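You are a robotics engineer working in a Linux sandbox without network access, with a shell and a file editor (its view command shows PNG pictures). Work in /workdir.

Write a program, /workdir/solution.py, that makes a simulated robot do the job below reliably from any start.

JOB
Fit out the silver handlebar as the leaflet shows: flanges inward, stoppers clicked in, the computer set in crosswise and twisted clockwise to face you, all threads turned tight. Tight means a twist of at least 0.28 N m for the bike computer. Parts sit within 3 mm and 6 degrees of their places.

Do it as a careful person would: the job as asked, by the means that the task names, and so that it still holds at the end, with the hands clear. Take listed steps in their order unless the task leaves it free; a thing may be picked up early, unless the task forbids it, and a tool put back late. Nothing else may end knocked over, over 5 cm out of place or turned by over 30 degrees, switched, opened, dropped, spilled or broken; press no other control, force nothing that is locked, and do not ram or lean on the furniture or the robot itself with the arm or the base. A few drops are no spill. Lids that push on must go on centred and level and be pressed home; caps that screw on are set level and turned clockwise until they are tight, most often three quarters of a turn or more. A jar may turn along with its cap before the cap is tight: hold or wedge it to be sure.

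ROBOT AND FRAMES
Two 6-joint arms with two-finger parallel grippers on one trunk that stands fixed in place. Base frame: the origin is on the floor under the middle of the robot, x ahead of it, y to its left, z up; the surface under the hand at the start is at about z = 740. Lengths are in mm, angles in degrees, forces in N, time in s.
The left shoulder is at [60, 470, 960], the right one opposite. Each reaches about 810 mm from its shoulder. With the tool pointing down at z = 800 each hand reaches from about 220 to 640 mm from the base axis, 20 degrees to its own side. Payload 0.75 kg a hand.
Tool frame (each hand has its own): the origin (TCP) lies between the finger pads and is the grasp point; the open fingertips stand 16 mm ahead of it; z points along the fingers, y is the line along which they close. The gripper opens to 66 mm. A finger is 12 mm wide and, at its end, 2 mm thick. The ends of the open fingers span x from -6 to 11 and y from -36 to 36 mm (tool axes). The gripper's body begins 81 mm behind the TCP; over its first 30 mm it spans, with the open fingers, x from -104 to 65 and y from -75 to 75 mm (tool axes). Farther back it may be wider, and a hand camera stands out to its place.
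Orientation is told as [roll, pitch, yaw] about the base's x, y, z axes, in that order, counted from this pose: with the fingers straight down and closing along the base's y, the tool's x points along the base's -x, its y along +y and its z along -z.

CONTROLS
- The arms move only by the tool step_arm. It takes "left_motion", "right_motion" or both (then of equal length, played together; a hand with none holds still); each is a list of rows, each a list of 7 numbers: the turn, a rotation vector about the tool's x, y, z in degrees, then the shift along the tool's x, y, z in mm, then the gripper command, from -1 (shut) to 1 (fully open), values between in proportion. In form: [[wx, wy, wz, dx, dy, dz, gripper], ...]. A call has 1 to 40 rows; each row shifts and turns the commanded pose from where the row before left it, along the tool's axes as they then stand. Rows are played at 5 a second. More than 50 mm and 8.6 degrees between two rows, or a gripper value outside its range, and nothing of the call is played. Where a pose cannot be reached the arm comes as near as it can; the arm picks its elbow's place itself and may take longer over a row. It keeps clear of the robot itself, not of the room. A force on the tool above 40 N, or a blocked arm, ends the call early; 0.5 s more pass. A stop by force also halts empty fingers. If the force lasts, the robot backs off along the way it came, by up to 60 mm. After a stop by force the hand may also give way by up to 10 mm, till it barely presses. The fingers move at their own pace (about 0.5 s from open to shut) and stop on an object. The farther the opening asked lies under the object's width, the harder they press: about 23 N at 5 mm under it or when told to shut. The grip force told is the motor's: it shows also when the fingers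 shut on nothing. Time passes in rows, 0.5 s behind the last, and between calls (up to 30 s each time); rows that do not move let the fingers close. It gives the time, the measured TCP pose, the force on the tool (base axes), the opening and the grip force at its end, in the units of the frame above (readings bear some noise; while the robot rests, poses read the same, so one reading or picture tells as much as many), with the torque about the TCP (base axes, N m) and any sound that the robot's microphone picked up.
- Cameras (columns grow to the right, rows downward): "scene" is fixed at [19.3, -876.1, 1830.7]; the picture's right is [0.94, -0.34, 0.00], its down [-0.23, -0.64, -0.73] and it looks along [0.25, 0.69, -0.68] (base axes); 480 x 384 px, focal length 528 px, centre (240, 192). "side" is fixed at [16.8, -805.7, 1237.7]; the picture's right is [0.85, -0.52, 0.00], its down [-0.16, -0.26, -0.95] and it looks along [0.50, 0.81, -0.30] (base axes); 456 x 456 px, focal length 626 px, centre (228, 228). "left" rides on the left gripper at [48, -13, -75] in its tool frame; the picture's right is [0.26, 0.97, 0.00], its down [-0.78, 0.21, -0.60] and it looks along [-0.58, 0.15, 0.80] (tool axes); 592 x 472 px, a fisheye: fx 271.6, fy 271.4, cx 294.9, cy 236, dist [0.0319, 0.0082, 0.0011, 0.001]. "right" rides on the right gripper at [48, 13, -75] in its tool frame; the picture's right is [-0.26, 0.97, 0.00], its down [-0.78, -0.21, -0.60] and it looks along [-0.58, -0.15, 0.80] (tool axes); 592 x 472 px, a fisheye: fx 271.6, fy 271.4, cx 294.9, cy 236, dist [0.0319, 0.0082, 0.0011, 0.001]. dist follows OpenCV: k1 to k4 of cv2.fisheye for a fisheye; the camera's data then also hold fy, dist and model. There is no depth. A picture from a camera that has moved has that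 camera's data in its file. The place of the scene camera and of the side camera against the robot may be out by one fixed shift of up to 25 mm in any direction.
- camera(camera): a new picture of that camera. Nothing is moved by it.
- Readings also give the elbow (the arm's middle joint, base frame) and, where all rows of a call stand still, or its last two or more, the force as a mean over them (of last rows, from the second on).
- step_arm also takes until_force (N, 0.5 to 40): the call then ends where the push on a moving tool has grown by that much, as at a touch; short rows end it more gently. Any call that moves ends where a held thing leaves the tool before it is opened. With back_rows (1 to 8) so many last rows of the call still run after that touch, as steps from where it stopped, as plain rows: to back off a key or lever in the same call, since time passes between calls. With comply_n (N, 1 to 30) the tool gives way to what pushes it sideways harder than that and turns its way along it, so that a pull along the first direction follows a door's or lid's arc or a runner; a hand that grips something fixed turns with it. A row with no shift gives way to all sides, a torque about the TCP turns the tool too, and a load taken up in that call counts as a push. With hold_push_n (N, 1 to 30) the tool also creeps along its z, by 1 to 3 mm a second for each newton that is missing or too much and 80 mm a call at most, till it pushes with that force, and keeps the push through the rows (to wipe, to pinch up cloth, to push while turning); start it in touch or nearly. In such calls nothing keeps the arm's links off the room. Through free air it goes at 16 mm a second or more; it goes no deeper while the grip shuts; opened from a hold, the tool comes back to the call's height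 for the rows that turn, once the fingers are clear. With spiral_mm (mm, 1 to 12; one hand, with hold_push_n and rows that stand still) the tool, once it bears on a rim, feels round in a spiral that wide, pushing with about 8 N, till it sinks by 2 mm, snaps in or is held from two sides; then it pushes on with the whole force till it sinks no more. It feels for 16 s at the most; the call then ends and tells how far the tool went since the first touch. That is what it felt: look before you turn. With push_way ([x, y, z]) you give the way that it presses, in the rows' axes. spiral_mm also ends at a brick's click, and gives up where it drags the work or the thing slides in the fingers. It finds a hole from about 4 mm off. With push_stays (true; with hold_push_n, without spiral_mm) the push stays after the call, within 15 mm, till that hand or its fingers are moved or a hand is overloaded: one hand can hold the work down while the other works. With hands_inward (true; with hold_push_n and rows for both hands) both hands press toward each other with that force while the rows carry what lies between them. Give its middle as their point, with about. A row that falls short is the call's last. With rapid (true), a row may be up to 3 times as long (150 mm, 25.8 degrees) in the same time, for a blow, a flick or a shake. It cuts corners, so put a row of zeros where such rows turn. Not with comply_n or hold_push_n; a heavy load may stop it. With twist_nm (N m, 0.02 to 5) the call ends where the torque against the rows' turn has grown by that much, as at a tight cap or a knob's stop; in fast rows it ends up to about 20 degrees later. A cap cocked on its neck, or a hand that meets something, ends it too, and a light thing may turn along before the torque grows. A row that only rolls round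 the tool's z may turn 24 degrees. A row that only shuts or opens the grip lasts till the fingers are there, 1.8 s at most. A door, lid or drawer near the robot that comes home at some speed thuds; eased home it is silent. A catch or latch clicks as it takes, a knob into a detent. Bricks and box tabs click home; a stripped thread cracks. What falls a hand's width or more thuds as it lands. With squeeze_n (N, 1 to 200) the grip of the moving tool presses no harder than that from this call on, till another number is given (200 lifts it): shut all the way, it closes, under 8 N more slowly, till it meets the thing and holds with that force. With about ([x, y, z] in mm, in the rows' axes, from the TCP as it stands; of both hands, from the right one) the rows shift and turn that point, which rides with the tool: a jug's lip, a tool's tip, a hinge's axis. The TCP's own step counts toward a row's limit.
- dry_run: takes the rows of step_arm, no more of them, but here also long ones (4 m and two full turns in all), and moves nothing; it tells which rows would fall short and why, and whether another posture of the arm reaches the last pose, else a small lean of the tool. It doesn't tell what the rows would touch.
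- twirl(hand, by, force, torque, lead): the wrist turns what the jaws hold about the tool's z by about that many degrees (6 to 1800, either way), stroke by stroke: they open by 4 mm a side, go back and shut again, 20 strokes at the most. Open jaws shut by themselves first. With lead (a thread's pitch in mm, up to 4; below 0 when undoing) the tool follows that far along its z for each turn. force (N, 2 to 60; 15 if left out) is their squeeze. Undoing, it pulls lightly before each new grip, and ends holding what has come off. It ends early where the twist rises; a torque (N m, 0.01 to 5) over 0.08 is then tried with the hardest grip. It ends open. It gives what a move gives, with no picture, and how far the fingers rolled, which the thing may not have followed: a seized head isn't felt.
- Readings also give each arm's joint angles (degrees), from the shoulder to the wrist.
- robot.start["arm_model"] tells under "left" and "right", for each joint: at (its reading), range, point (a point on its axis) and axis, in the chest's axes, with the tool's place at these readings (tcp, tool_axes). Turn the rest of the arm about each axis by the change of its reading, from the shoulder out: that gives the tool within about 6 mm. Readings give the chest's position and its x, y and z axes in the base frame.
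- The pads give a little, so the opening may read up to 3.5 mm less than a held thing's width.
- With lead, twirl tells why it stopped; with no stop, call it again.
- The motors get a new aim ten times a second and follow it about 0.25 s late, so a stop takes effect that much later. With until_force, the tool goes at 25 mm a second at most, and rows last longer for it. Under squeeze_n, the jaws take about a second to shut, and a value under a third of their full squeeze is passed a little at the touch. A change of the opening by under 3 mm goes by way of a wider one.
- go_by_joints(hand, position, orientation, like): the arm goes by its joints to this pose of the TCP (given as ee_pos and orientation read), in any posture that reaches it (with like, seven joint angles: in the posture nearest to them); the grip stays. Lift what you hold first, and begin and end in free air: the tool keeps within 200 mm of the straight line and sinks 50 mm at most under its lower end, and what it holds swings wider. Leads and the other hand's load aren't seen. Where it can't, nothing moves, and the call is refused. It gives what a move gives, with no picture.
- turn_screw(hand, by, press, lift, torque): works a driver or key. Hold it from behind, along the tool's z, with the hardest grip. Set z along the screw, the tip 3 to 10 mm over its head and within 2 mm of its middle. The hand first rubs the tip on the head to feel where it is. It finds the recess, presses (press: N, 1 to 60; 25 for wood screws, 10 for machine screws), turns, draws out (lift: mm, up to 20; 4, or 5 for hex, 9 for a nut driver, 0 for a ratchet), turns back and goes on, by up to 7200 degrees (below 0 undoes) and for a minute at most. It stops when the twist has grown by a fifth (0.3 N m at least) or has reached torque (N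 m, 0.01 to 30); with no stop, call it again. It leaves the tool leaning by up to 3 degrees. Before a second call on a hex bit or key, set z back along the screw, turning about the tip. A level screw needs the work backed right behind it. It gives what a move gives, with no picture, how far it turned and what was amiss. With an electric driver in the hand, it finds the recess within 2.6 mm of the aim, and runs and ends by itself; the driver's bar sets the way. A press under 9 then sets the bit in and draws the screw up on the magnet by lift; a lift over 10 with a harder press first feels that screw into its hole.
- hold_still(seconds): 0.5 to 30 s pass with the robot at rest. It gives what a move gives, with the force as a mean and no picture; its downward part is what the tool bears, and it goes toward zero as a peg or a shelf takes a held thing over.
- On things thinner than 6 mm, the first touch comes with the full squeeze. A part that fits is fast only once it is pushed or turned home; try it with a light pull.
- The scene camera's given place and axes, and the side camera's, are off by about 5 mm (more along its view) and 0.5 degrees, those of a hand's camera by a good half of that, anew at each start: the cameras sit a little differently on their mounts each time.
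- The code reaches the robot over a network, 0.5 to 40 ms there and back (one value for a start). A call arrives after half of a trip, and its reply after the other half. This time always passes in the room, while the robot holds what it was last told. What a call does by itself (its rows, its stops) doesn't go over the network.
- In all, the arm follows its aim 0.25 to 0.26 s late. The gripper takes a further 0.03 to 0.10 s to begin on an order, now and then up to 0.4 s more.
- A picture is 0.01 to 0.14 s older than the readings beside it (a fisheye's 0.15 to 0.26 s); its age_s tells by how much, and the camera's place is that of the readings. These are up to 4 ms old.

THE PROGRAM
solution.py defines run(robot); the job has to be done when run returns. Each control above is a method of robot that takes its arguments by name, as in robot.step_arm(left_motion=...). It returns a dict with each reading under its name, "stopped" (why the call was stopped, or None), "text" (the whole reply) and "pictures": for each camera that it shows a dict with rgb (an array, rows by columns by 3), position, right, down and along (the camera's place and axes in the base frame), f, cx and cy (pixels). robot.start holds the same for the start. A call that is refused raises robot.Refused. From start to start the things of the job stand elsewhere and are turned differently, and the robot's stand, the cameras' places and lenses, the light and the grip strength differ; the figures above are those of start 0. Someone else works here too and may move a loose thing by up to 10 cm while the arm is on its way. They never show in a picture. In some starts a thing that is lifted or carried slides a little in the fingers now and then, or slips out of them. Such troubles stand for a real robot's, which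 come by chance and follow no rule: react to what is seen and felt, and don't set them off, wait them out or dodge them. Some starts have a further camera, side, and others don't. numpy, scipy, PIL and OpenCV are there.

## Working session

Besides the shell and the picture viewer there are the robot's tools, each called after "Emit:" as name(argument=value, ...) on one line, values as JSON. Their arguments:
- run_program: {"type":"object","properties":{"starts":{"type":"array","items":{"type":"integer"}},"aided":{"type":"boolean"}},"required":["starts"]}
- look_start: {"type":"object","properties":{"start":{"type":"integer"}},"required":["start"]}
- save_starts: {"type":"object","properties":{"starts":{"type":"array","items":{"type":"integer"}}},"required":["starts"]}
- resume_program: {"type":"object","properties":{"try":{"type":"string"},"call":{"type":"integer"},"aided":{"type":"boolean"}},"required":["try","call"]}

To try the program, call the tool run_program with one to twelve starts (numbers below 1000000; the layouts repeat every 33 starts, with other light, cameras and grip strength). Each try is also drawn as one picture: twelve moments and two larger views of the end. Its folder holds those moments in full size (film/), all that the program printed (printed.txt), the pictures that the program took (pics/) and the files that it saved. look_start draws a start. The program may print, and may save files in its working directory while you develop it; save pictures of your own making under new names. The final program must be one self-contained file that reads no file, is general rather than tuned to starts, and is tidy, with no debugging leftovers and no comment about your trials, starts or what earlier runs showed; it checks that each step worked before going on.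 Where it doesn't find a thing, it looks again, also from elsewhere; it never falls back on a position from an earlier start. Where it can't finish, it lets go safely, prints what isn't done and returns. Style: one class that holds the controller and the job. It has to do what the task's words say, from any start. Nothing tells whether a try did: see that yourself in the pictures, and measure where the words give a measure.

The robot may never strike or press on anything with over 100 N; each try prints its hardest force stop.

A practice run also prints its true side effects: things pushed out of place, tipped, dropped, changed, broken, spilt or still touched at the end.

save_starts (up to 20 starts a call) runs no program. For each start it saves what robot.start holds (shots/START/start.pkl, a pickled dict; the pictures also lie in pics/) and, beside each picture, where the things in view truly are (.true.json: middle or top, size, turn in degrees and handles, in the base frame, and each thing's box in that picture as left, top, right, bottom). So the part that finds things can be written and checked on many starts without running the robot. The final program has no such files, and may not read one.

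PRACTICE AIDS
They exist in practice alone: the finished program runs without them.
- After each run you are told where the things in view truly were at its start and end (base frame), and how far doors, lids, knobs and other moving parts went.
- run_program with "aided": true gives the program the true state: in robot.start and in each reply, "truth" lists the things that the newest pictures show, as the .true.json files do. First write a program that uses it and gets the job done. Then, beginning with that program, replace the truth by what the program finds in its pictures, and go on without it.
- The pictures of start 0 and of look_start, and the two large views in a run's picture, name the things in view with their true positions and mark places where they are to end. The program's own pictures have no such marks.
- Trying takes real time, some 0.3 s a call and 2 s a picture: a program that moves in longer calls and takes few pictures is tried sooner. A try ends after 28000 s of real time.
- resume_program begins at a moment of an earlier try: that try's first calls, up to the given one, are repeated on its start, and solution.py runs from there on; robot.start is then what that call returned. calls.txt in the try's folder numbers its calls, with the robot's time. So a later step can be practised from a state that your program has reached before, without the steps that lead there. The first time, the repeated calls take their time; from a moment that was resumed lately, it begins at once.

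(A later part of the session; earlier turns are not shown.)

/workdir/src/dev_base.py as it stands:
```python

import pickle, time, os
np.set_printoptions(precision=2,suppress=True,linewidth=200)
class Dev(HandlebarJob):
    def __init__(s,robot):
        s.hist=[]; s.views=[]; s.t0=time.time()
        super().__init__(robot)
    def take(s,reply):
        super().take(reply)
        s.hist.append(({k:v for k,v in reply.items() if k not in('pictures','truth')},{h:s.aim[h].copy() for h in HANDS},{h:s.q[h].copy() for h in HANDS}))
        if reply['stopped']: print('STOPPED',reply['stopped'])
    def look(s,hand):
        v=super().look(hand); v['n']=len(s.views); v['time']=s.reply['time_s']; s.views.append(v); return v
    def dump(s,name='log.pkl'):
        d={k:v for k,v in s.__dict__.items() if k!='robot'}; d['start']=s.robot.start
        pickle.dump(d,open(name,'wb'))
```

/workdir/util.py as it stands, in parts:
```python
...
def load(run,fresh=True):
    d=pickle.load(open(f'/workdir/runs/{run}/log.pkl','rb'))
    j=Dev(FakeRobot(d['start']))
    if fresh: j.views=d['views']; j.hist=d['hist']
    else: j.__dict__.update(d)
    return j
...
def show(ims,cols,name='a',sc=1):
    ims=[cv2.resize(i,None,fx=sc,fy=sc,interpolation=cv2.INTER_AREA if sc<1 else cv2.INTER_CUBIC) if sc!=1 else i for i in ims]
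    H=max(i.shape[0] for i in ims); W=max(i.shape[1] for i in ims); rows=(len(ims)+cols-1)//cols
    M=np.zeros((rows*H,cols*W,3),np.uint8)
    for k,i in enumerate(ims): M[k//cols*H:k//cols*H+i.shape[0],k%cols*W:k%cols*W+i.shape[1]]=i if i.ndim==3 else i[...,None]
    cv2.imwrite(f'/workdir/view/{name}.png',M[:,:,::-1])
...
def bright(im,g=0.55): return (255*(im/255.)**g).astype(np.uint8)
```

View /workdir/view/a.png

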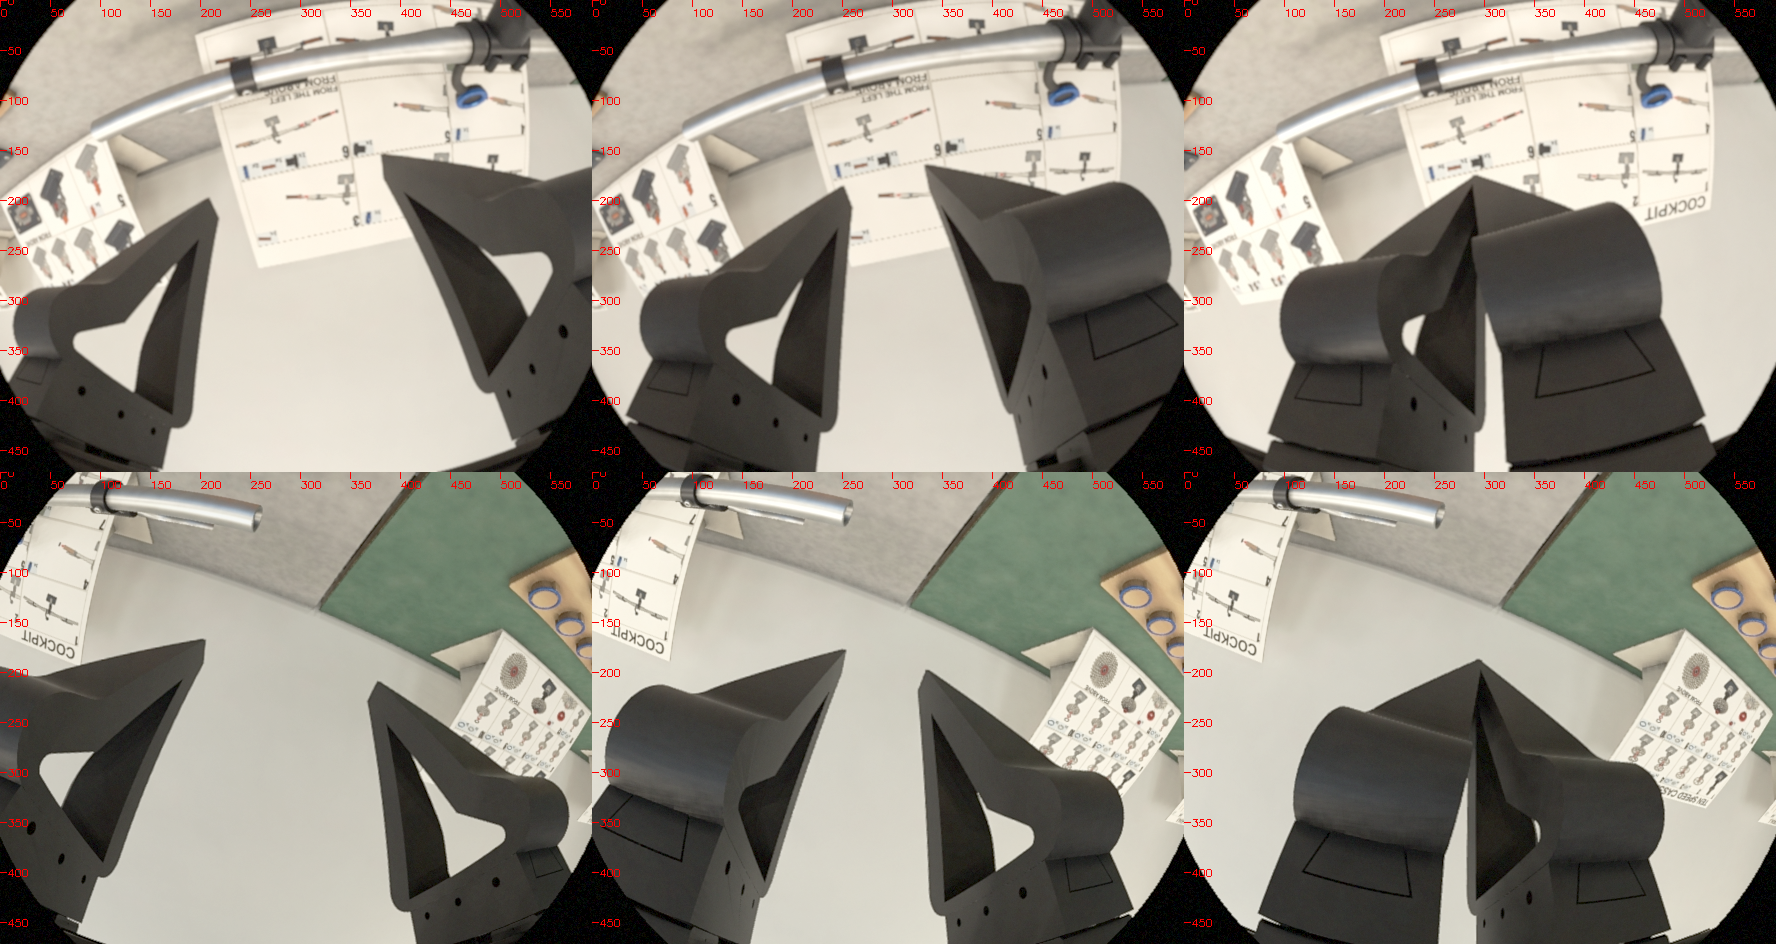

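View /workdir/view/b.png

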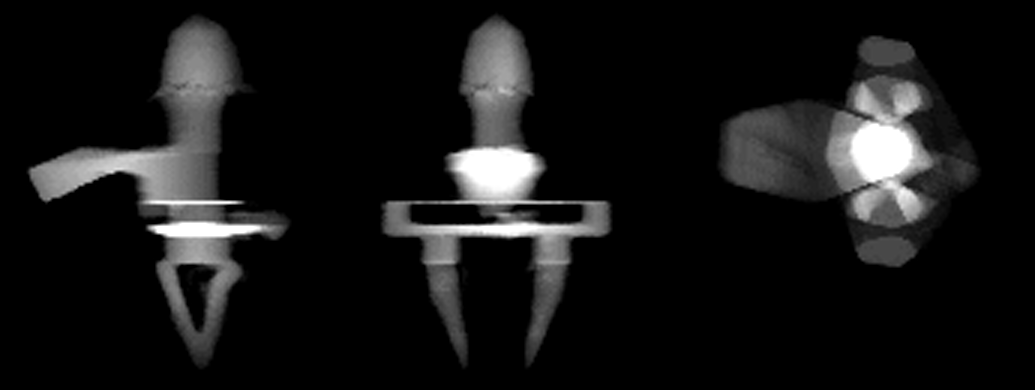

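```bash
cd /workdir; ls; ls src runs; cat build.sh; wc -l src/*; cat src/00_head.py src/10_arm.py
```

```text
__pycache__
build.sh
cal_006_start0.pkl
cal_006_start13.pkl
cal_006_start24.pkl
cal_006_start3.pkl
cal_006_start41.pkl
cal_006_start55.pkl
fit0.py
fit_005_start1.pkl
fit_005_start7.pkl
geo0.py
job.py
kin0.py
lib0.py
mont.py
pics
runs
sfm.py
sfm_005_start1.pkl
sfm_005_start7.pkl
shots
solution.py
src
start0
survey.py
survey.txt
t1.py
t2.py
t3.py
t4.py
t5.py
t6.py
util.py
view
runs:
002_start1
004_start1
005_start1
005_start7
006_start0
006_start13
006_start24
006_start3
006_start41
006_start55

src:
00_head.py
10_arm.py
15_tmp.py
20_calib.py
dev_base.py
e1.py
#!/bin/bash
# build.sh [experiment]
cd /workdir/src
if [ -z "$1" ]; then cat [0-9]*.py > ../solution.py; else cat $(ls [0-8]*.py) dev_base.py $1 > ../solution.py; fi
cat $(ls [0-8]*.py) dev_base.py > ../job.py
python3 -m py_compile ../solution.py
  106 src/00_head.py
  129 src/10_arm.py
    5 src/15_tmp.py
   94 src/20_calib.py
   16 src/dev_base.py
   29 src/e1.py
  379 total
"""Fits out the handlebar: collar, grip, collar and stopper on each side, then the computer."""
import cv2
import numpy as np
from scipy.spatial.transform import Rotation

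HANDS = ("right", "left")
SIDE = {"right": -1.0, "left": 1.0}
EX, EY, EZ = np.eye(3)
DEG = np.pi / 180
TABLE = 740.0
OPEN = 66.0


def unit(v):
    v = np.asarray(v, float)
    return v / (np.linalg.norm(v, axis=-1, keepdims=True) + 1e-12)


def turn(v):
    """Rotation matrices of rotation vectors."""
    return Rotation.from_rotvec(np.array(v, float)).as_matrix()


def turn_of(R):
    return Rotation.from_matrix(np.array(R, float)).as_rotvec()


def about(axis, angle):
    """Rotation matrices about the coordinate axis 0, 1 or 2."""
    angle = np.asarray(angle, float)
    R = np.zeros(angle.shape + (3, 3))
    i, j = (axis + 1) % 3, (axis + 2) % 3
    R[..., axis, axis] = 1
    R[..., i, i] = R[..., j, j] = np.cos(angle)
    R[..., j, i] = np.sin(angle)
    R[..., i, j] = -np.sin(angle)
    return R


def frame(R=np.eye(3), p=(0, 0, 0)):
    R, p = np.asarray(R, float), np.asarray(p, float)
    T = np.zeros(np.broadcast_shapes(R.shape[:-2], p.shape[:-1]) + (4, 4))
    T[..., :3, :3], T[..., :3, 3], T[..., 3, 3] = R, p, 1
    return T


def axis_frame(p, z, y):
    """The frame at p with this z axis and its y axis as near as can be to y."""
    z = unit(z)
    x = unit(np.cross(y, z))
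    return frame(np.stack([x, np.cross(z, x), z], -1), p)


def inverse(T):
    return np.linalg.inv(T)


def apply(T, points):
    return np.asarray(points, float) @ T[:3, :3].T + T[:3, 3]


def shifted(T, by):
    return frame(p=by) @ T


def nudged(T, x):
    """T shifted by x[:3] and turned about its own origin by x[3:], both in the outer axes."""
    return frame(turn(x[3:6]) @ T[:3, :3], T[:3, 3] + x[:3])


def difference(A, B):
    """The nudge that takes B to A."""
    return np.r_[A[:3, 3] - B[:3, 3], turn_of(A[:3, :3] @ B[:3, :3].T)]


def wrap(angle):
    return (angle + np.pi) % (2 * np.pi) - np.pi


def downward(p, yaw=0.0, lean=0.0):
    """A tool pose: fingers down, leant away from the camera's side, then turned about the vertical."""
    return frame(about(2, yaw * DEG) @ about(1, np.pi - lean * DEG), p)


def to_pixels(lens, points):
    """Pixels of points that are given in the frame of a fisheye camera."""
    r = np.hypot(points[..., 0], points[..., 1]) + 1e-9
    angle = np.arctan2(r, points[..., 2])
    scale = angle * np.polyval(np.r_[lens["dist"][::-1], 1], angle ** 2) / r
    return np.stack([lens["cx"] + lens["f"] * scale * points[..., 0],
                     lens["cy"] + lens["fy"] * scale * points[..., 1]], -1)


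def to_rays(lens, pixels):
    x, y = (pixels[..., 0] - lens["cx"]) / lens["f"], (pixels[..., 1] - lens["cy"]) / lens["fy"]
    r = angle = np.hypot(x, y) + 1e-9
    for _ in range(6):
        angle = r / np.polyval(np.r_[lens["dist"][::-1], 1], angle ** 2)
    return np.stack([np.sin(angle) * x / r, np.sin(angle) * y / r, np.cos(angle)], -1)


def sample(image, pixels):
    flat = pixels.reshape(-1, pixels.shape[-2], 2).astype(np.float32)
    values = cv2.remap(image, flat, None, cv2.INTER_LINEAR, borderMode=cv2.BORDER_REPLICATE)
    return values.reshape(pixels.shape[:-1] + image.shape[2:])


class HandlebarJob:
    def __init__(self, robot):
        self.robot = robot
        self.reply = robot.start
        self.shoulder, self.limits, self.q, self.aim = {}, {}, {}, {}
        self.offset, self.mount, self.lens = {}, {}, {}
        self.opening = dict.fromkeys(HANDS, OPEN)
        for hand in HANDS:
            self.learn_arm(hand)

    # ------------------------------------------------------------------ kinematics

    def learn_arm(self, hand):
        start = self.robot.start
        model = start["arm_model"][hand]
        point = np.array(model["point"])
        self.shoulder[hand] = point[1] + start["chest position"]
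        self.links = np.linalg.norm([point[3] - point[1], point[5] - point[3], model["tcp"] - point[5]], axis=1)
        self.offset[hand] = np.zeros(6)
        self.q[hand] = self.joints(hand, self.reading(hand), np.array([0, 0, 1.5, 0, 1.5, 0]))
        self.aim[hand] = self.q[hand].copy()
        used = [0, 1, 3, 4, 5, 6]
        zero = (self.q[hand] - np.array(model["at"])[used] * DEG) * [0, 1, 1, 0, 0, 0]
        self.limits[hand] = (np.array(model["range"])[used] * DEG).T + zero
        picture = start["pictures"][hand]
        self.lens[hand] = {k: np.array(picture[k], float) for k in ("f", "fy", "cx", "cy", "dist")}
        self.mount[hand] = inverse(self.reading(hand)) @ axis_frame(picture["position"], picture["along"], picture["down"])

    def reading(self, hand):
        R = Rotation.from_euler("xyz", self.reply[hand + "_orientation"], degrees=True).as_matrix()
        return frame(R @ about(1, np.pi), self.reply[hand + "_ee_pos"])

    def chain(self, hand, q):
        """Elbow, wrist, tool pose and joint axes for one or many sets of joint angles."""
        q = np.asarray(q, float)
        waist = about(2, q[..., 0])
        upper = waist @ about(1, q[..., 1])
        fore = upper @ about(1, q[..., 2])
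        rolled = fore @ about(2, q[..., 3])
        R = rolled @ about(1, q[..., 4]) @ about(2, q[..., 5])
        elbow = self.shoulder[hand] + self.links[0] * upper[..., 2]
        wrist = elbow + self.links[1] * fore[..., 2]
        axes = np.stack([waist[..., 2], waist[..., 1], waist[..., 1], fore[..., 2], rolled[..., 1], R[..., 2]], -2)
        return elbow, wrist, frame(R, wrist + self.links[2] * R[..., 2]), axes

    def pose(self, hand, q):
        return self.chain(hand, q)[2]

    def jacobian(self, hand, q):
        elbow, wrist, T, axes = self.chain(hand, q)
        pivots = np.array([self.shoulder[hand]] * 2 + [elbow] + [wrist] * 3)
        return np.vstack([np.cross(axes, T[:3, 3] - pivots).T, axes.T])

    def joints(self, hand, T, near=None):
        """Joint angles for one or many tool poses; out of reach, the elbow's angle is zero."""
        a, b, c = self.links
        w = T[..., :3, 3] - c * T[..., :3, 2] - self.shoulder[hand]
        reach = np.linalg.norm(w, axis=-1)
        waist = np.arctan2(w[..., 1], w[..., 0])
        bend = np.arccos(np.clip((reach ** 2 - a * a - b * b) / (2 * a * b), -1, 1))
        lift = np.arccos(w[..., 2] / reach) - np.arctan2(b * np.sin(bend), a + b * np.cos(bend))
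        R = np.swapaxes(about(2, waist) @ about(1, lift + bend), -1, -2) @ T[..., :3, :3]
        q = np.stack([waist, lift, bend, np.arctan2(R[..., 1, 2], R[..., 0, 2]),
                      np.arccos(np.clip(R[..., 2, 2], -1, 1)), np.arctan2(R[..., 2, 1], -R[..., 2, 0])], -1)
        return q if near is None else near + wrap(q - near)

    def true_q(self, hand):
        return self.q[hand] + self.offset[hand]

    def tool(self, hand):
        """Where the tool truly is, by the calibrated model."""
        return self.pose(hand, self.true_q(hand))

    # ------------------------------------------------------------------ motion

    def take(self, reply):
        self.reply = reply
        for hand in HANDS:
            self.q[hand] = self.joints(hand, self.reading(hand), self.q[hand])

    def play(self, aims, **options):
        """Commands each hand through its list of motor angles, a row for each; tells why it stopped."""
        count = max(len(path) for path in aims.values())
        for first in range(0, count, 40):
            motion = {}
            for hand, path in aims.items():
                rows, before = [], self.pose(hand, self.aim[hand])
                for k in range(first, min(first + 40, count)):
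                    self.aim[hand] = np.array(path[min(k, len(path) - 1)], float)
                    after = self.pose(hand, self.aim[hand])
                    step = inverse(before) @ after
                    row = np.r_[turn_of(step[:3, :3]) / DEG, step[:3, 3], 2 * self.opening[hand] / OPEN - 1]
                    rows.append([round(float(v), 5) for v in row])
                    before = after
                motion[hand + "_motion"] = rows
            self.take(self.robot.step_arm(**motion, **options))
            if self.reply["stopped"]:
                for hand in aims:
                    self.aim[hand] = self.q[hand].copy()
                return self.reply["stopped"]
        return None

    def spaced(self, hand, waypoints, step=35.0, turn_step=8.0):
        """A path through waypoints in joint space, in rows of at most these mm and degrees."""
        path = []
        for a, b in zip(waypoints[:-1], waypoints[1:]):
            T = self.pose(hand, np.linspace(a, b, 9))
            mm = np.linalg.norm(np.diff(T[:, :3, 3], axis=0), axis=1).max()
            angle = np.linalg.norm(turn_of(np.swapaxes(T[:-1, :3, :3], 1, 2) @ T[1:, :3, :3]), axis=1).max()
            count = int(np.ceil(8 * max(mm / step, max(angle, np.abs(b - a).max() / 8) / DEG / turn_step, 1e-6)))
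            path += list(np.linspace(a, b, count + 1)[1:])
        return path

    def rest(self, hand, rows=2):
        self.play({hand: [self.aim[hand]] * rows})

    # ------------------------------------------------------------------ pictures

    def look(self, hand):
        """A picture of the hand's camera with the state of the arm."""
        rgb = np.array(self.robot.camera(camera=hand)["pictures"][hand]["rgb"], np.uint8)
        return {"hand": hand, "rgb": rgb, "q": self.q[hand].copy(), "width": float(self.reply[hand + "_width"]),
                "lens": self.lens[hand], "fix": np.zeros(6)}

    def camera(self, view):
        hand = view["hand"]
        return nudged(self.pose(hand, view["q"] + self.offset[hand]) @ self.mount[hand], view["fix"])
```

```bash
cd /workdir; cat src/15_tmp.py src/20_calib.py src/dev_base.py src/e1.py util.py mont.py geo0.py
```

```text
    SEAT_SPREAD = np.r_[4, 4, 5, np.full(3, 0.3 * DEG)]
    VIEW_SPREAD = np.r_[np.full(3, 0.4), np.full(3, 0.06 * DEG)]
    def unhidden(self, view):
        g=cv2.GaussianBlur(view['rgb'],(0,0),1.5).max(2)
        return (g>0.55*np.median(g[g>20])).astype(np.uint8)
    # ------------------------------------------------------------------ self-calibration

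    def features(self, view):
        grey = cv2.cvtColor(view["rgb"], cv2.COLOR_RGB2GRAY)
        usable = cv2.erode(self.unhidden(view), np.ones((13, 13), np.uint8))
        keys, words = cv2.SIFT_create(1500, contrastThreshold=0.008).detectAndCompute(grey, usable)
        pixels = np.array([k.pt for k in keys]) - 0.25
        colour = sample(cv2.blur(view["rgb"], (9, 9)), pixels[None])[0] + 1.0
        tint = np.log(colour[:, :2] / colour[:, 1:])
        plain = np.linalg.norm(tint - np.median(tint, axis=0), axis=1) < 0.05
        return to_rays(view["lens"], pixels), np.sqrt(words / words.sum(1, keepdims=True)), plain

    @staticmethod
    def matches(features, cameras, gate):
        """Features seen in two pictures: the pictures' numbers, both rays, and whether they are grey."""
        found = []
        for i, (rays_i, words_i, plain) in enumerate(features):
            for j, (rays_j, words_j, _) in enumerate(features[:i]):
                base = cameras[j][:3, 3] - cameras[i][:3, 3]
                if np.linalg.norm(base) > 380:
                    continue
                across = unit(np.cross(rays_i @ cameras[i][:3, :3].T, base)) @ cameras[j][:3, :3]
                alike = words_i @ words_j.T
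                alike[np.abs(across.astype(np.float32) @ rays_j.T.astype(np.float32)) > gate] = 0
                own, best = np.arange(len(alike)), alike.argmax(1)
                mutual, first = alike.argmax(0)[best] == own, 1 - alike[own, best]
                alike[own, best] = 0
                good = mutual & (first < 0.55 * (1 - alike.max(1))) & (first < 0.08)
                found += [(i, j, rays_i[k], rays_j[best[k]], plain[k]) for k in own[good]]
        return [np.array(column) for column in zip(*found)]

    @staticmethod
    def match_errors(A, B, rays_a, rays_b):
        """Per match, in radians: how far the rays miss each other and the table; and where they meet."""
        a, b = np.einsum("nij,nj->ni", A[:, :3, :3], rays_a), np.einsum("nij,nj->ni", B[:, :3, :3], rays_b)
        base = B[:, :3, 3] - A[:, :3, 3]
        across_a, across_b = np.cross(a, base), np.cross(b, base)
        miss = (across_a * b).sum(1) / np.sqrt((across_a ** 2).sum(1) + (across_b ** 2).sum(1))
        normal = np.cross(a, b)
        meet = A[:, :3, 3] + a * (-(across_b * normal).sum(1) / (normal ** 2).sum(1))[:, None]
        on_table = A[:, :3, 3] + a * ((TABLE - A[:, 2, 3]) / np.minimum(a[:, 2], -0.05))[:, None]
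        height = (np.cross(unit(on_table - B[:, :3, 3]), b) * unit(across_a)).sum(1) / 1.5
        return np.stack([miss, height], 1), meet

    def calibrate(self, views):
        """Finds the joints' zero errors and the cameras' seats from what overlapping pictures share."""
        count = len(views)
        seats = dict(self.mount)
        spread = np.r_[np.tile(np.r_[np.array([1, .6, .6, 2.5, 2.5, 2.5]) * DEG, self.SEAT_SPREAD], 2),
                       np.tile(self.VIEW_SPREAD, count)]

        def cameras(x):
            for k, hand in enumerate(HANDS):
                self.offset[hand] = x[12 * k:12 * k + 6]
                self.mount[hand] = nudged(seats[hand], x[12 * k + 6:12 * k + 12])
            for view, fix in zip(views, x[24:].reshape(-1, 6)):
                view["fix"] = fix
            return np.array([self.camera(view) for view in views])

        def adjust(x, found, on_table, scales):
            a, b, rays_a, rays_b = found[:4]
            columns = np.concatenate([6 * a[:, None] + np.arange(6), 6 * b[:, None] + np.arange(6)], 1)
            tiny = np.diag([1e-3] * 3 + [1e-6] * 3)
            for scale in scales:
                C = cameras(x)
                chain = np.c_[np.zeros((6 * count, 24)), np.eye(6 * count)]
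                for k in range(24):
                    moved = cameras(x + 1e-5 * np.eye(len(x))[k])
                    chain[:, k] = np.concatenate([difference(m, c) for m, c in zip(moved, C)]) / 1e-5
                errors = self.match_errors(C[a], C[b], rays_a, rays_b)[0]
                J = np.zeros((len(a), 2, 12))
                for k, step in enumerate(tiny):
                    moved = np.array([nudged(c, step) for c in C])
                    J[..., k] = (self.match_errors(moved[a], C[b], rays_a, rays_b)[0] - errors) / step[k]
                    J[..., 6 + k] = (self.match_errors(C[a], moved[b], rays_a, rays_b)[0] - errors) / step[k]
                weight = np.c_[np.ones(len(a)), on_table] / (1 + (errors / scale) ** 2) ** 2 / (1.5 * scale) ** 2
                weight[:, 1] *= np.abs(errors[:, 0]) < 2 * scale
                H, g = np.zeros((6 * count, 6 * count)), np.zeros(6 * count)
                np.add.at(H, (columns[:, :, None], columns[:, None, :]), np.einsum("nri,nr,nrj->nij", J, weight, J))
                np.add.at(g, columns, np.einsum("nri,nr->ni", J, weight * errors))
                x = x - np.linalg.solve(chain.T @ H @ chain + np.diag(spread ** -2), chain.T @ g + x / spread ** 2)
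            C = cameras(x)
            return (x,) + self.match_errors(C[a], C[b], rays_a, rays_b)

        features = [self.features(view) for view in views]
        x = np.zeros(len(spread))
        found = self.matches(features, cameras(x), 0.2)
        x, errors, meet = adjust(x, found, np.zeros(len(found[0])), np.geomspace(0.1, 0.002, 10))
        found = self.matches(features, cameras(x), 0.012)
        x, errors, meet = adjust(x, found, np.zeros(len(found[0])), [0.003, 0.002])
        on_table = (found[4] & (np.abs(meet - [470, 0, TABLE]) < [210, 520, 20]).all(1) & (np.abs(errors[:, 0]) < 0.003))
        x, errors, meet = adjust(x, found, on_table, [0.03, 0.015, 0.008, 0.004, 0.002, 0.0015, 0.0015, 0.0015])
        return int((np.abs(errors[on_table]) < 0.003).all(1).sum())


import pickle, time, os
np.set_printoptions(precision=2,suppress=True,linewidth=200)
class Dev(HandlebarJob):
    def __init__(s,robot):
        s.hist=[]; s.views=[]; s.t0=time.time()
        super().__init__(robot)
    def take(s,reply):
        super().take(reply)
        s.hist.append(({k:v for k,v in reply.items() if k not in('pictures','truth')},{h:s.aim[h].copy() for h in HANDS},{h:s.q[h].copy() for h in HANDS}))
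        if reply['stopped']: print('STOPPED',reply['stopped'])
    def look(s,hand):
        v=super().look(hand); v['n']=len(s.views); v['time']=s.reply['time_s']; s.views.append(v); return v
    def dump(s,name='log.pkl'):
        d={k:v for k,v in s.__dict__.items() if k!='robot'}; d['start']=s.robot.start
        pickle.dump(d,open(name,'wb'))
def run(robot):
    print(os.getcwd(), os.path.exists('/workdir/job.py'), os.cpu_count())
    j=Dev(robot)
    def go(T,rest=2):
        j.play({h:j.spaced(h,[j.aim[h],j.joints(h,T[h])]) for h in T}); 
        j.play({h:[j.aim[h]]*rest for h in T})
    S=[((330,300,1040),0,0),((400,170,990),0,-15),((420,200,1000),60,0),((430,400,950),90,0),((430,420,930),90,30),((330,380,900),30,10),((330,200,940),0,25),((320,230,930),-60,0),((380,250,980),-100,-15),((280,160,960),0,-10)]
    for p,yaw,lean in S:
        go({h:downward([p[0],SIDE[h]*p[1],p[2]],-SIDE[h]*yaw,lean) for h in HANDS})
        for h in HANDS: j.look(h)
    go({h:downward([400,SIDE[h]*300,1000],0,50) for h in HANDS})
    for w in (66,48,30,15,0):
        for h in HANDS: j.opening[h]=w
        j.play({h:[j.aim[h]]*8 for h in HANDS})
        for h in HANDS: j.look(h)
        print(w,j.reply['left_width'],j.reply['right_width'],j.reply['right_finger_force'])
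    j.opening={'left':66,'right':40}
    for yaw in (0,45,90,135,180,-45,-90):
        go({'right':downward([380,-110,1030],yaw,0),'left':downward([300,110,1130],-70,55)})
        j.look('left')
    rng=np.random.default_rng(0)
    go({'left':downward([330,400,1000],0,0)})
    for T in (downward([470,-400,950],90,0),downward([330,-200,950],90,0),downward([560,-80,980],60,35)):
        go({'right':T})
        q0=j.aim['right'].copy()
        for k in range(14):
            q=q0+rng.choice([-1,1],6)*rng.uniform(.5,2.5,6)*DEG
            j.play({'right':j.spaced('right',[j.aim['right'],q],rng.choice([3,10,35]),3)}); j.rest('right',4)
    j.dump()
import os; os.environ.setdefault('OMP_NUM_THREADS','1'); os.environ.setdefault('OPENBLAS_NUM_THREADS','1')
from job import *
import re, glob, json, sys
class FakeRobot:
    def __init__(s,start): s.start=start
def load(run,fresh=True):
    d=pickle.load(open(f'/workdir/runs/{run}/log.pkl','rb'))
    j=Dev(FakeRobot(d['start']))
    if fresh: j.views=d['views']; j.hist=d['hist']
    else: j.__dict__.update(d)
    return j
def truth(n):
    th={}
    for f in glob.glob(f'/workdir/shots/{n%33}/pics/*.true.json'):
        for t in json.load(open(f))['things']: th[(t['name'],tuple(t['centre']))]=t
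    return list(th.values())
def show(ims,cols,name='a',sc=1):
    ims=[cv2.resize(i,None,fx=sc,fy=sc,interpolation=cv2.INTER_AREA if sc<1 else cv2.INTER_CUBIC) if sc!=1 else i for i in ims]
    H=max(i.shape[0] for i in ims); W=max(i.shape[1] for i in ims); rows=(len(ims)+cols-1)//cols
    M=np.zeros((rows*H,cols*W,3),np.uint8)
    for k,i in enumerate(ims): M[k//cols*H:k//cols*H+i.shape[0],k%cols*W:k%cols*W+i.shape[1]]=i if i.ndim==3 else i[...,None]
    cv2.imwrite(f'/workdir/view/{name}.png',M[:,:,::-1])
def loadcal(run):
    j=load(run); j.offset,j.mount,fx=pickle.load(open(f'/workdir/cal_{run}.pkl','rb'))
    for v,f in zip(j.views,fx): v['fix']=f
    return j
def bright(im,g=0.55): return (255*(im/255.)**g).astype(np.uint8)
import sys, cv2, numpy as np, glob, os
# mont.py out cols scale [r] files...
out=sys.argv[1]; cols=int(sys.argv[2]); sc=float(sys.argv[3]); fs=sys.argv[4:]
rot=False
if fs[0]=='r': rot=True; fs=fs[1:]
ims=[]
for f in fs:
    crop=None
    if ':' in f: f,c=f.split(':'); crop=list(map(int,c.split(',')))
    im=cv2.imread(f)
    if crop: im=im[crop[1]:crop[3],crop[0]:crop[2]]
    if rot: im=im[::-1,::-1].copy()
    im=cv2.resize(im,None,fx=sc,fy=sc,interpolation=cv2.INTER_CUBIC if sc>1 else cv2.INTER_AREA)
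    cv2.putText(im,os.path.basename(f)[:-4],(4,14),0,0.5,(0,255,255),1)
    ims.append(im)
H=max(i.shape[0] for i in ims); W=max(i.shape[1] for i in ims)
rows=(len(ims)+cols-1)//cols
M=np.zeros((rows*H,cols*W,3),np.uint8)
for k,i in enumerate(ims): M[k//cols*H:k//cols*H+i.shape[0],k%cols*W:k%cols*W+i.shape[1]]=i
cv2.imwrite('view/'+out+'.png',M)
from kin0 import *
np.set_printoptions(precision=2,suppress=True,linewidth=200)
def load(run):
    V,C1,R1,X,g,T,m,n=pickle.load(open(f'sfm_{run}.pkl','rb')); x=pickle.load(open(f'fit_{run}.pkl','rb'))
    G=rv(x[:3]/57.3); o=np.array([450,0,740.]); f=lambda P:(P-o)@G.T*(1+x[6]/100)+o+x[3:6]
    out=[]
    for i,(c,r,p) in enumerate(V):
        p=dict(p); p['C']=f(C1[i]); p['R']=G@R1[i]; p['h']=c; out.append(p)
    return out,f(X[g])
def pj(p,X): return proj(p,(np.asarray(X,float)-p['C'])@p['R'])
def tri(obs):
    A=np.zeros((3,3));b=np.zeros(3)
    for p,uv in obs:
        d=p['R']@rays(p,uv); P=np.eye(3)-np.outer(d,d); A+=P; b+=P@p['C']
    return np.linalg.solve(A,b)
def ortho(p,o,u,v,nu,nv,s,gam=0.7):
    a,b=np.meshgrid(np.arange(int(nu*s))/s,np.arange(int(nv*s))/s)
    X=np.array(o,float)+a[...,None]*np.array(u,float)+b[...,None]*np.array(v,float)
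    m=pj(p,X).astype(np.float32); im=cv2.remap(p['rgb'],m[...,0],m[...,1],cv2.INTER_CUBIC)[:,:,::-1]
    return (255*(im/255.)**gam).astype(np.uint8)
```

View /workdir/start0/pics/000_scene.png

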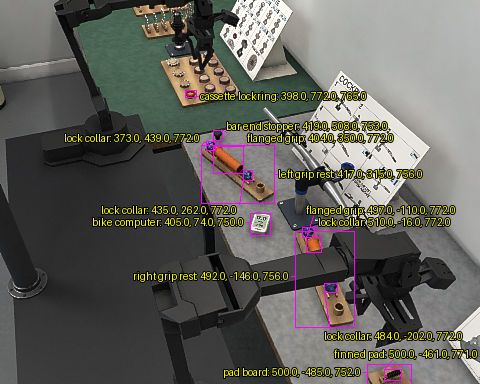

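```bash
cd /workdir; ls -t view | head -40; ls runs/005_start1 runs/005_start1/pics | head -100; head -30 survey.txt; python3 -c "
import json
print(open('/workdir/shots/1/pics/000_scene.true.json').read()[:3000])"
```

```text
b.png
a.png
mask_right.png
mask_left.png
side_2.png
side_1.png
side_0.png
scene_2.png
scene_1.png
scene_0.png
runs/005_start1:
calls.txt
film
film.png
log.pkl
pics
printed.txt
solution.py

runs/005_start1/pics:
000_left.json
000_left.png
000_right.json
000_right.png
000_scene.json
000_scene.png
000_side.json
000_side.png
006_scene.json
006_scene.png
007_side.json
007_side.png
082_right.json
082_right.png
085_right.json
085_right.png
088_right.json
088_right.png
092_right.json
092_right.png
095_right.json
095_right.png
099_right.json
099_right.png
102_right.json
102_right.png
106_right.json
106_right.png
109_right.json
109_right.png
112_right.json
112_right.png
116_right.json
116_right.png
119_right.json
119_right.png
123_right.json
123_right.png
126_right.json
126_right.png
129_right.json
129_right.png
133_right.json
133_right.png
136_right.json
136_right.png
140_right.json
140_right.png
143_right.json
143_right.png
146_right.json
146_right.png
150_right.json
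150_right.png
153_left.json
153_left.png
157_left.json
157_left.png
160_left.json
160_left.png
163_left.json
163_left.png
167_left.json
167_left.png
170_left.json
170_left.png
173_left.json
173_left.png
177_left.json
177_left.png
180_left.json
180_left.png
183_left.json
183_left.png
187_left.json
187_left.png
190_left.json
190_left.png
193_left.json
193_left.png
197_left.json
197_left.png
200_left.json
200_left.png
203_left.json
203_left.png
207_left.json
207_left.png
210_left.json
210_left.png
== 0 ['scene', 'right', 'left', 'side'] [356.7, 463.1, 1073.3] [394.6, -471.2, 1034.1] scene [  19.3 -876.1 1830.7] [60.0, 470.0, 0.0]
    bar end stopper (383.0, -91.0, 753.0) -2.0 0 [30.0, 30.0, 27.0]
    bar end stopper (419.0, 508.0, 753.0) -96.0 0 [30.0, 30.0, 27.0]
    bike computer (405.0, 74.0, 750.0) -35.0 0 [46.0, 70.0, 20.0]
    flanged grip (404.0, 350.0, 772.0) 15.0 90 [38.0, 38.0, 114.0]
    flanged grip (497.0, -110.0, 772.0) -12.0 90 [38.0, 38.0, 114.0]
    left grip rest (417.0, 315.0, 756.0) -71.0 0 [300.0, 60.0, 33.0]
    lock collar (373.0, 439.0, 772.0) -162.0 90 [30.0, 30.0, 9.0]
    lock collar (435.0, 262.0, 772.0) 19.0 90 [30.0, 30.0, 9.0]
    lock collar (484.0, -202.0, 772.0) -8.0 90 [30.0, 30.0, 9.0]
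    lock collar (510.0, -16.0, 772.0) 171.0 90 [30.0, 30.0, 9.0]
    right grip rest (492.0, -146.0, 756.0) -98.0 0 [300.0, 60.0, 33.0]
== 1 ['scene', 'right', 'left', 'side'] [390.1, 279.0, 1073.4] [284.3, -47.6, 1056.4] scene [ 460.5 -608.5 1585.8] [60.0, 470.0, 0.0]
    bar end stopper (421.0, -50.0, 761.0) 97.0 0 [30.0, 30.0, 27.0]
    bar end stopper (443.0, -168.0, 753.0) 27.0 0 [30.0, 30.0, 27.0]
    bike computer (281.0, 91.0, 750.0) -152.0 0 [46.0, 70.0, 20.0]
    flanged grip (314.0, -205.0, 772.0) -6.0 90 [38.0, 38.0, 114.0]
    flanged grip (397.0, 282.0, 772.0) 2.0 90 [38.0, 38.0, 114.0]
    handlebar leaflet (660.0, -94.0, 873.0) -98.0 0 [420.0, 193.0, 265.0]
    left grip rest (402.0, 245.0, 756.0) -83.0 0 [300.0, 60.0, 33.0]
    lock collar (312.0, -299.0, 772.0) -1.0 90 [30.0, 30.0, 9.0]
    lock collar (316.0, -111.0, 772.0) 177.0 90 [30.0, 30.0, 9.0]
    lock collar (386.0, 376.0, 772.0) -175.0 90 [30.0, 30.0, 9.0]
    lock collar (408.0, 189.0, 772.0) 7.0 90 [30.0, 30.0, 9.0]
    right grip rest (313.0, -242.0, 756.0) -91.0 0 [300.0, 60.0, 33.0]
== 2 ['scene', 'right', 'left', 'side'] [346.5, 68.1, 1035.2] [339.5, -244.7, 1096.8] scene [ 227.9  627.8 1448.6] [60.0, 470.0, 0.0]
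    bar end stopper (307.0, 67.0, 753.0) -142.0 0 [30.0, 30.0, 27.0]
    bar end stopper (492.0, -253.0, 753.0) -50.0 0 [30.0, 30.0, 27.0]
    bike computer (311.0, -312.0, 750.0) 15.0 0 [46.0, 70.0, 20.0]
    flanged grip (400.0, -303.0, 772.0) -4.0 90 [38.0, 38.0, 114.0]
{"time_s": 0.0, "things": [{"name": "lock collar", "centre": [386.0, 376.0, 772.0], "size": [30.0, 30.0, 9.0], "yaw": -175.0, "tilt": 90, "foot_top_z": [757.0, 787.0], "box": [252, 96, 262, 104]}, {"name": "lock collar", "centre": [408.0, 189.0, 772.0], "size": [30.0, 30.0, 9.0], "yaw": 7.0, "tilt": 90, "foot_top_z": [757.0, 787.0], "box": [251, 139, 262, 148]}, {"name": "flanged grip", "centre": [397.0, 282.0, 772.0], "size": [38.0, 38.0, 114.0], "yaw": 2.0, "tilt": 90, "foot_top_z": [753.0, 791.0], "box": [250, 104, 263, 138]}, {"name": "lock collar", "centre": [316.0, -111.0, 772.0], "size": [30.0, 30.0, 9.0], "yaw": 177.0, "tilt": 90, "foot_top_z": [757.0, 787.0], "box": [198, 224, 211, 234]}, {"name": "lock collar", "centre": [312.0, -299.0, 772.0], "size": [30.0, 30.0, 9.0], "yaw": -1.0, "tilt": 90, "foot_top_z": [757.0, 787.0], "box": [178, 300, 193, 310]}, {"name": "flanged grip", "centre": [314.0, -205.0, 772.0], "size": [38.0, 38.0, 114.0], "yaw": -6.0, "tilt": 90, "foot_top_z": [753.0, 791.0], "box": [182, 239, 209, 291]}, {"name": "bar end stopper", "centre": [421.0, -50.0, 761.0], "size": [30.0, 30.0, 27.0], "yaw": 97.0, "tilt": 0, "foot_top_z": [748.0, 775.0], "box": [245, 208, 257, 221]}, {"name": "bar end stopper", "centre": [443.0, -168.0, 753.0], "size": [30.0, 30.0, 27.0], "yaw": 27.0, "tilt": 0, "foot_top_z": [740.0, 767.0], "box": [248, 253, 261, 267]}, {"name": "bike computer", "centre": [281.0, 91.0, 750.0], "size": [46.0, 70.0, 20.0], "yaw": -152.0, "tilt": 0, "foot_top_z": [740.0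, 760.0], "box": [195, 158, 218, 182]}, {"name": "left grip rest", "centre": [402.0, 245.0, 756.0], "size": [300.0, 60.0, 33.0], "yaw": -83.0, "tilt": 0, "foot_top_z": [740.0, 773.0], "box": [246, 102, 268, 176]}, {"name": "right grip rest", "centre": [313.0, -242.0, 756.0], "size": [300.0, 60.0, 33.0], "yaw": -91.0, "tilt": 0, "foot_top_z": [740.0, 773.0], "box": [161, 226, 218, 357]}, {"name": "handlebar leaflet", "centre": [660.0, -94.0, 873.0], "size": [420.0, 193.0, 265.0], "yaw": -98.0, "tilt": 0, "foot_top_z": [740.0, 1005.0], "box": [292, 108, 411, 345]}]}
```

```bash
cd /workdir; python3 -c "
from util import *
j=load('006_start13')
show([bright(v['rgb'],0.8) for v in j.views[:12]],3,'a',0.9)
show([bright(v['rgb'],0.6) for v in j.views[20:30]],4,'b',0.7)
"; cat runs/006_start13/calls.txt | head -20
```

```text
1 2.2 s step_arm
2 3.1 s step_arm
3 3.2 s camera
4 3.2 s camera
5 4.9 s step_arm
6 5.8 s step_arm
7 5.9 s camera
8 5.9 s camera
9 8.1 s step_arm
10 9.0 s step_arm
11 9.0 s camera
12 9.1 s camera
13 11.2 s step_arm
14 12.2 s step_arm
15 12.2 s camera
16 12.2 s camera
17 13.6 s step_arm
18 14.5 s step_arm
19 14.5 s camera
20 14.6 s camera
```

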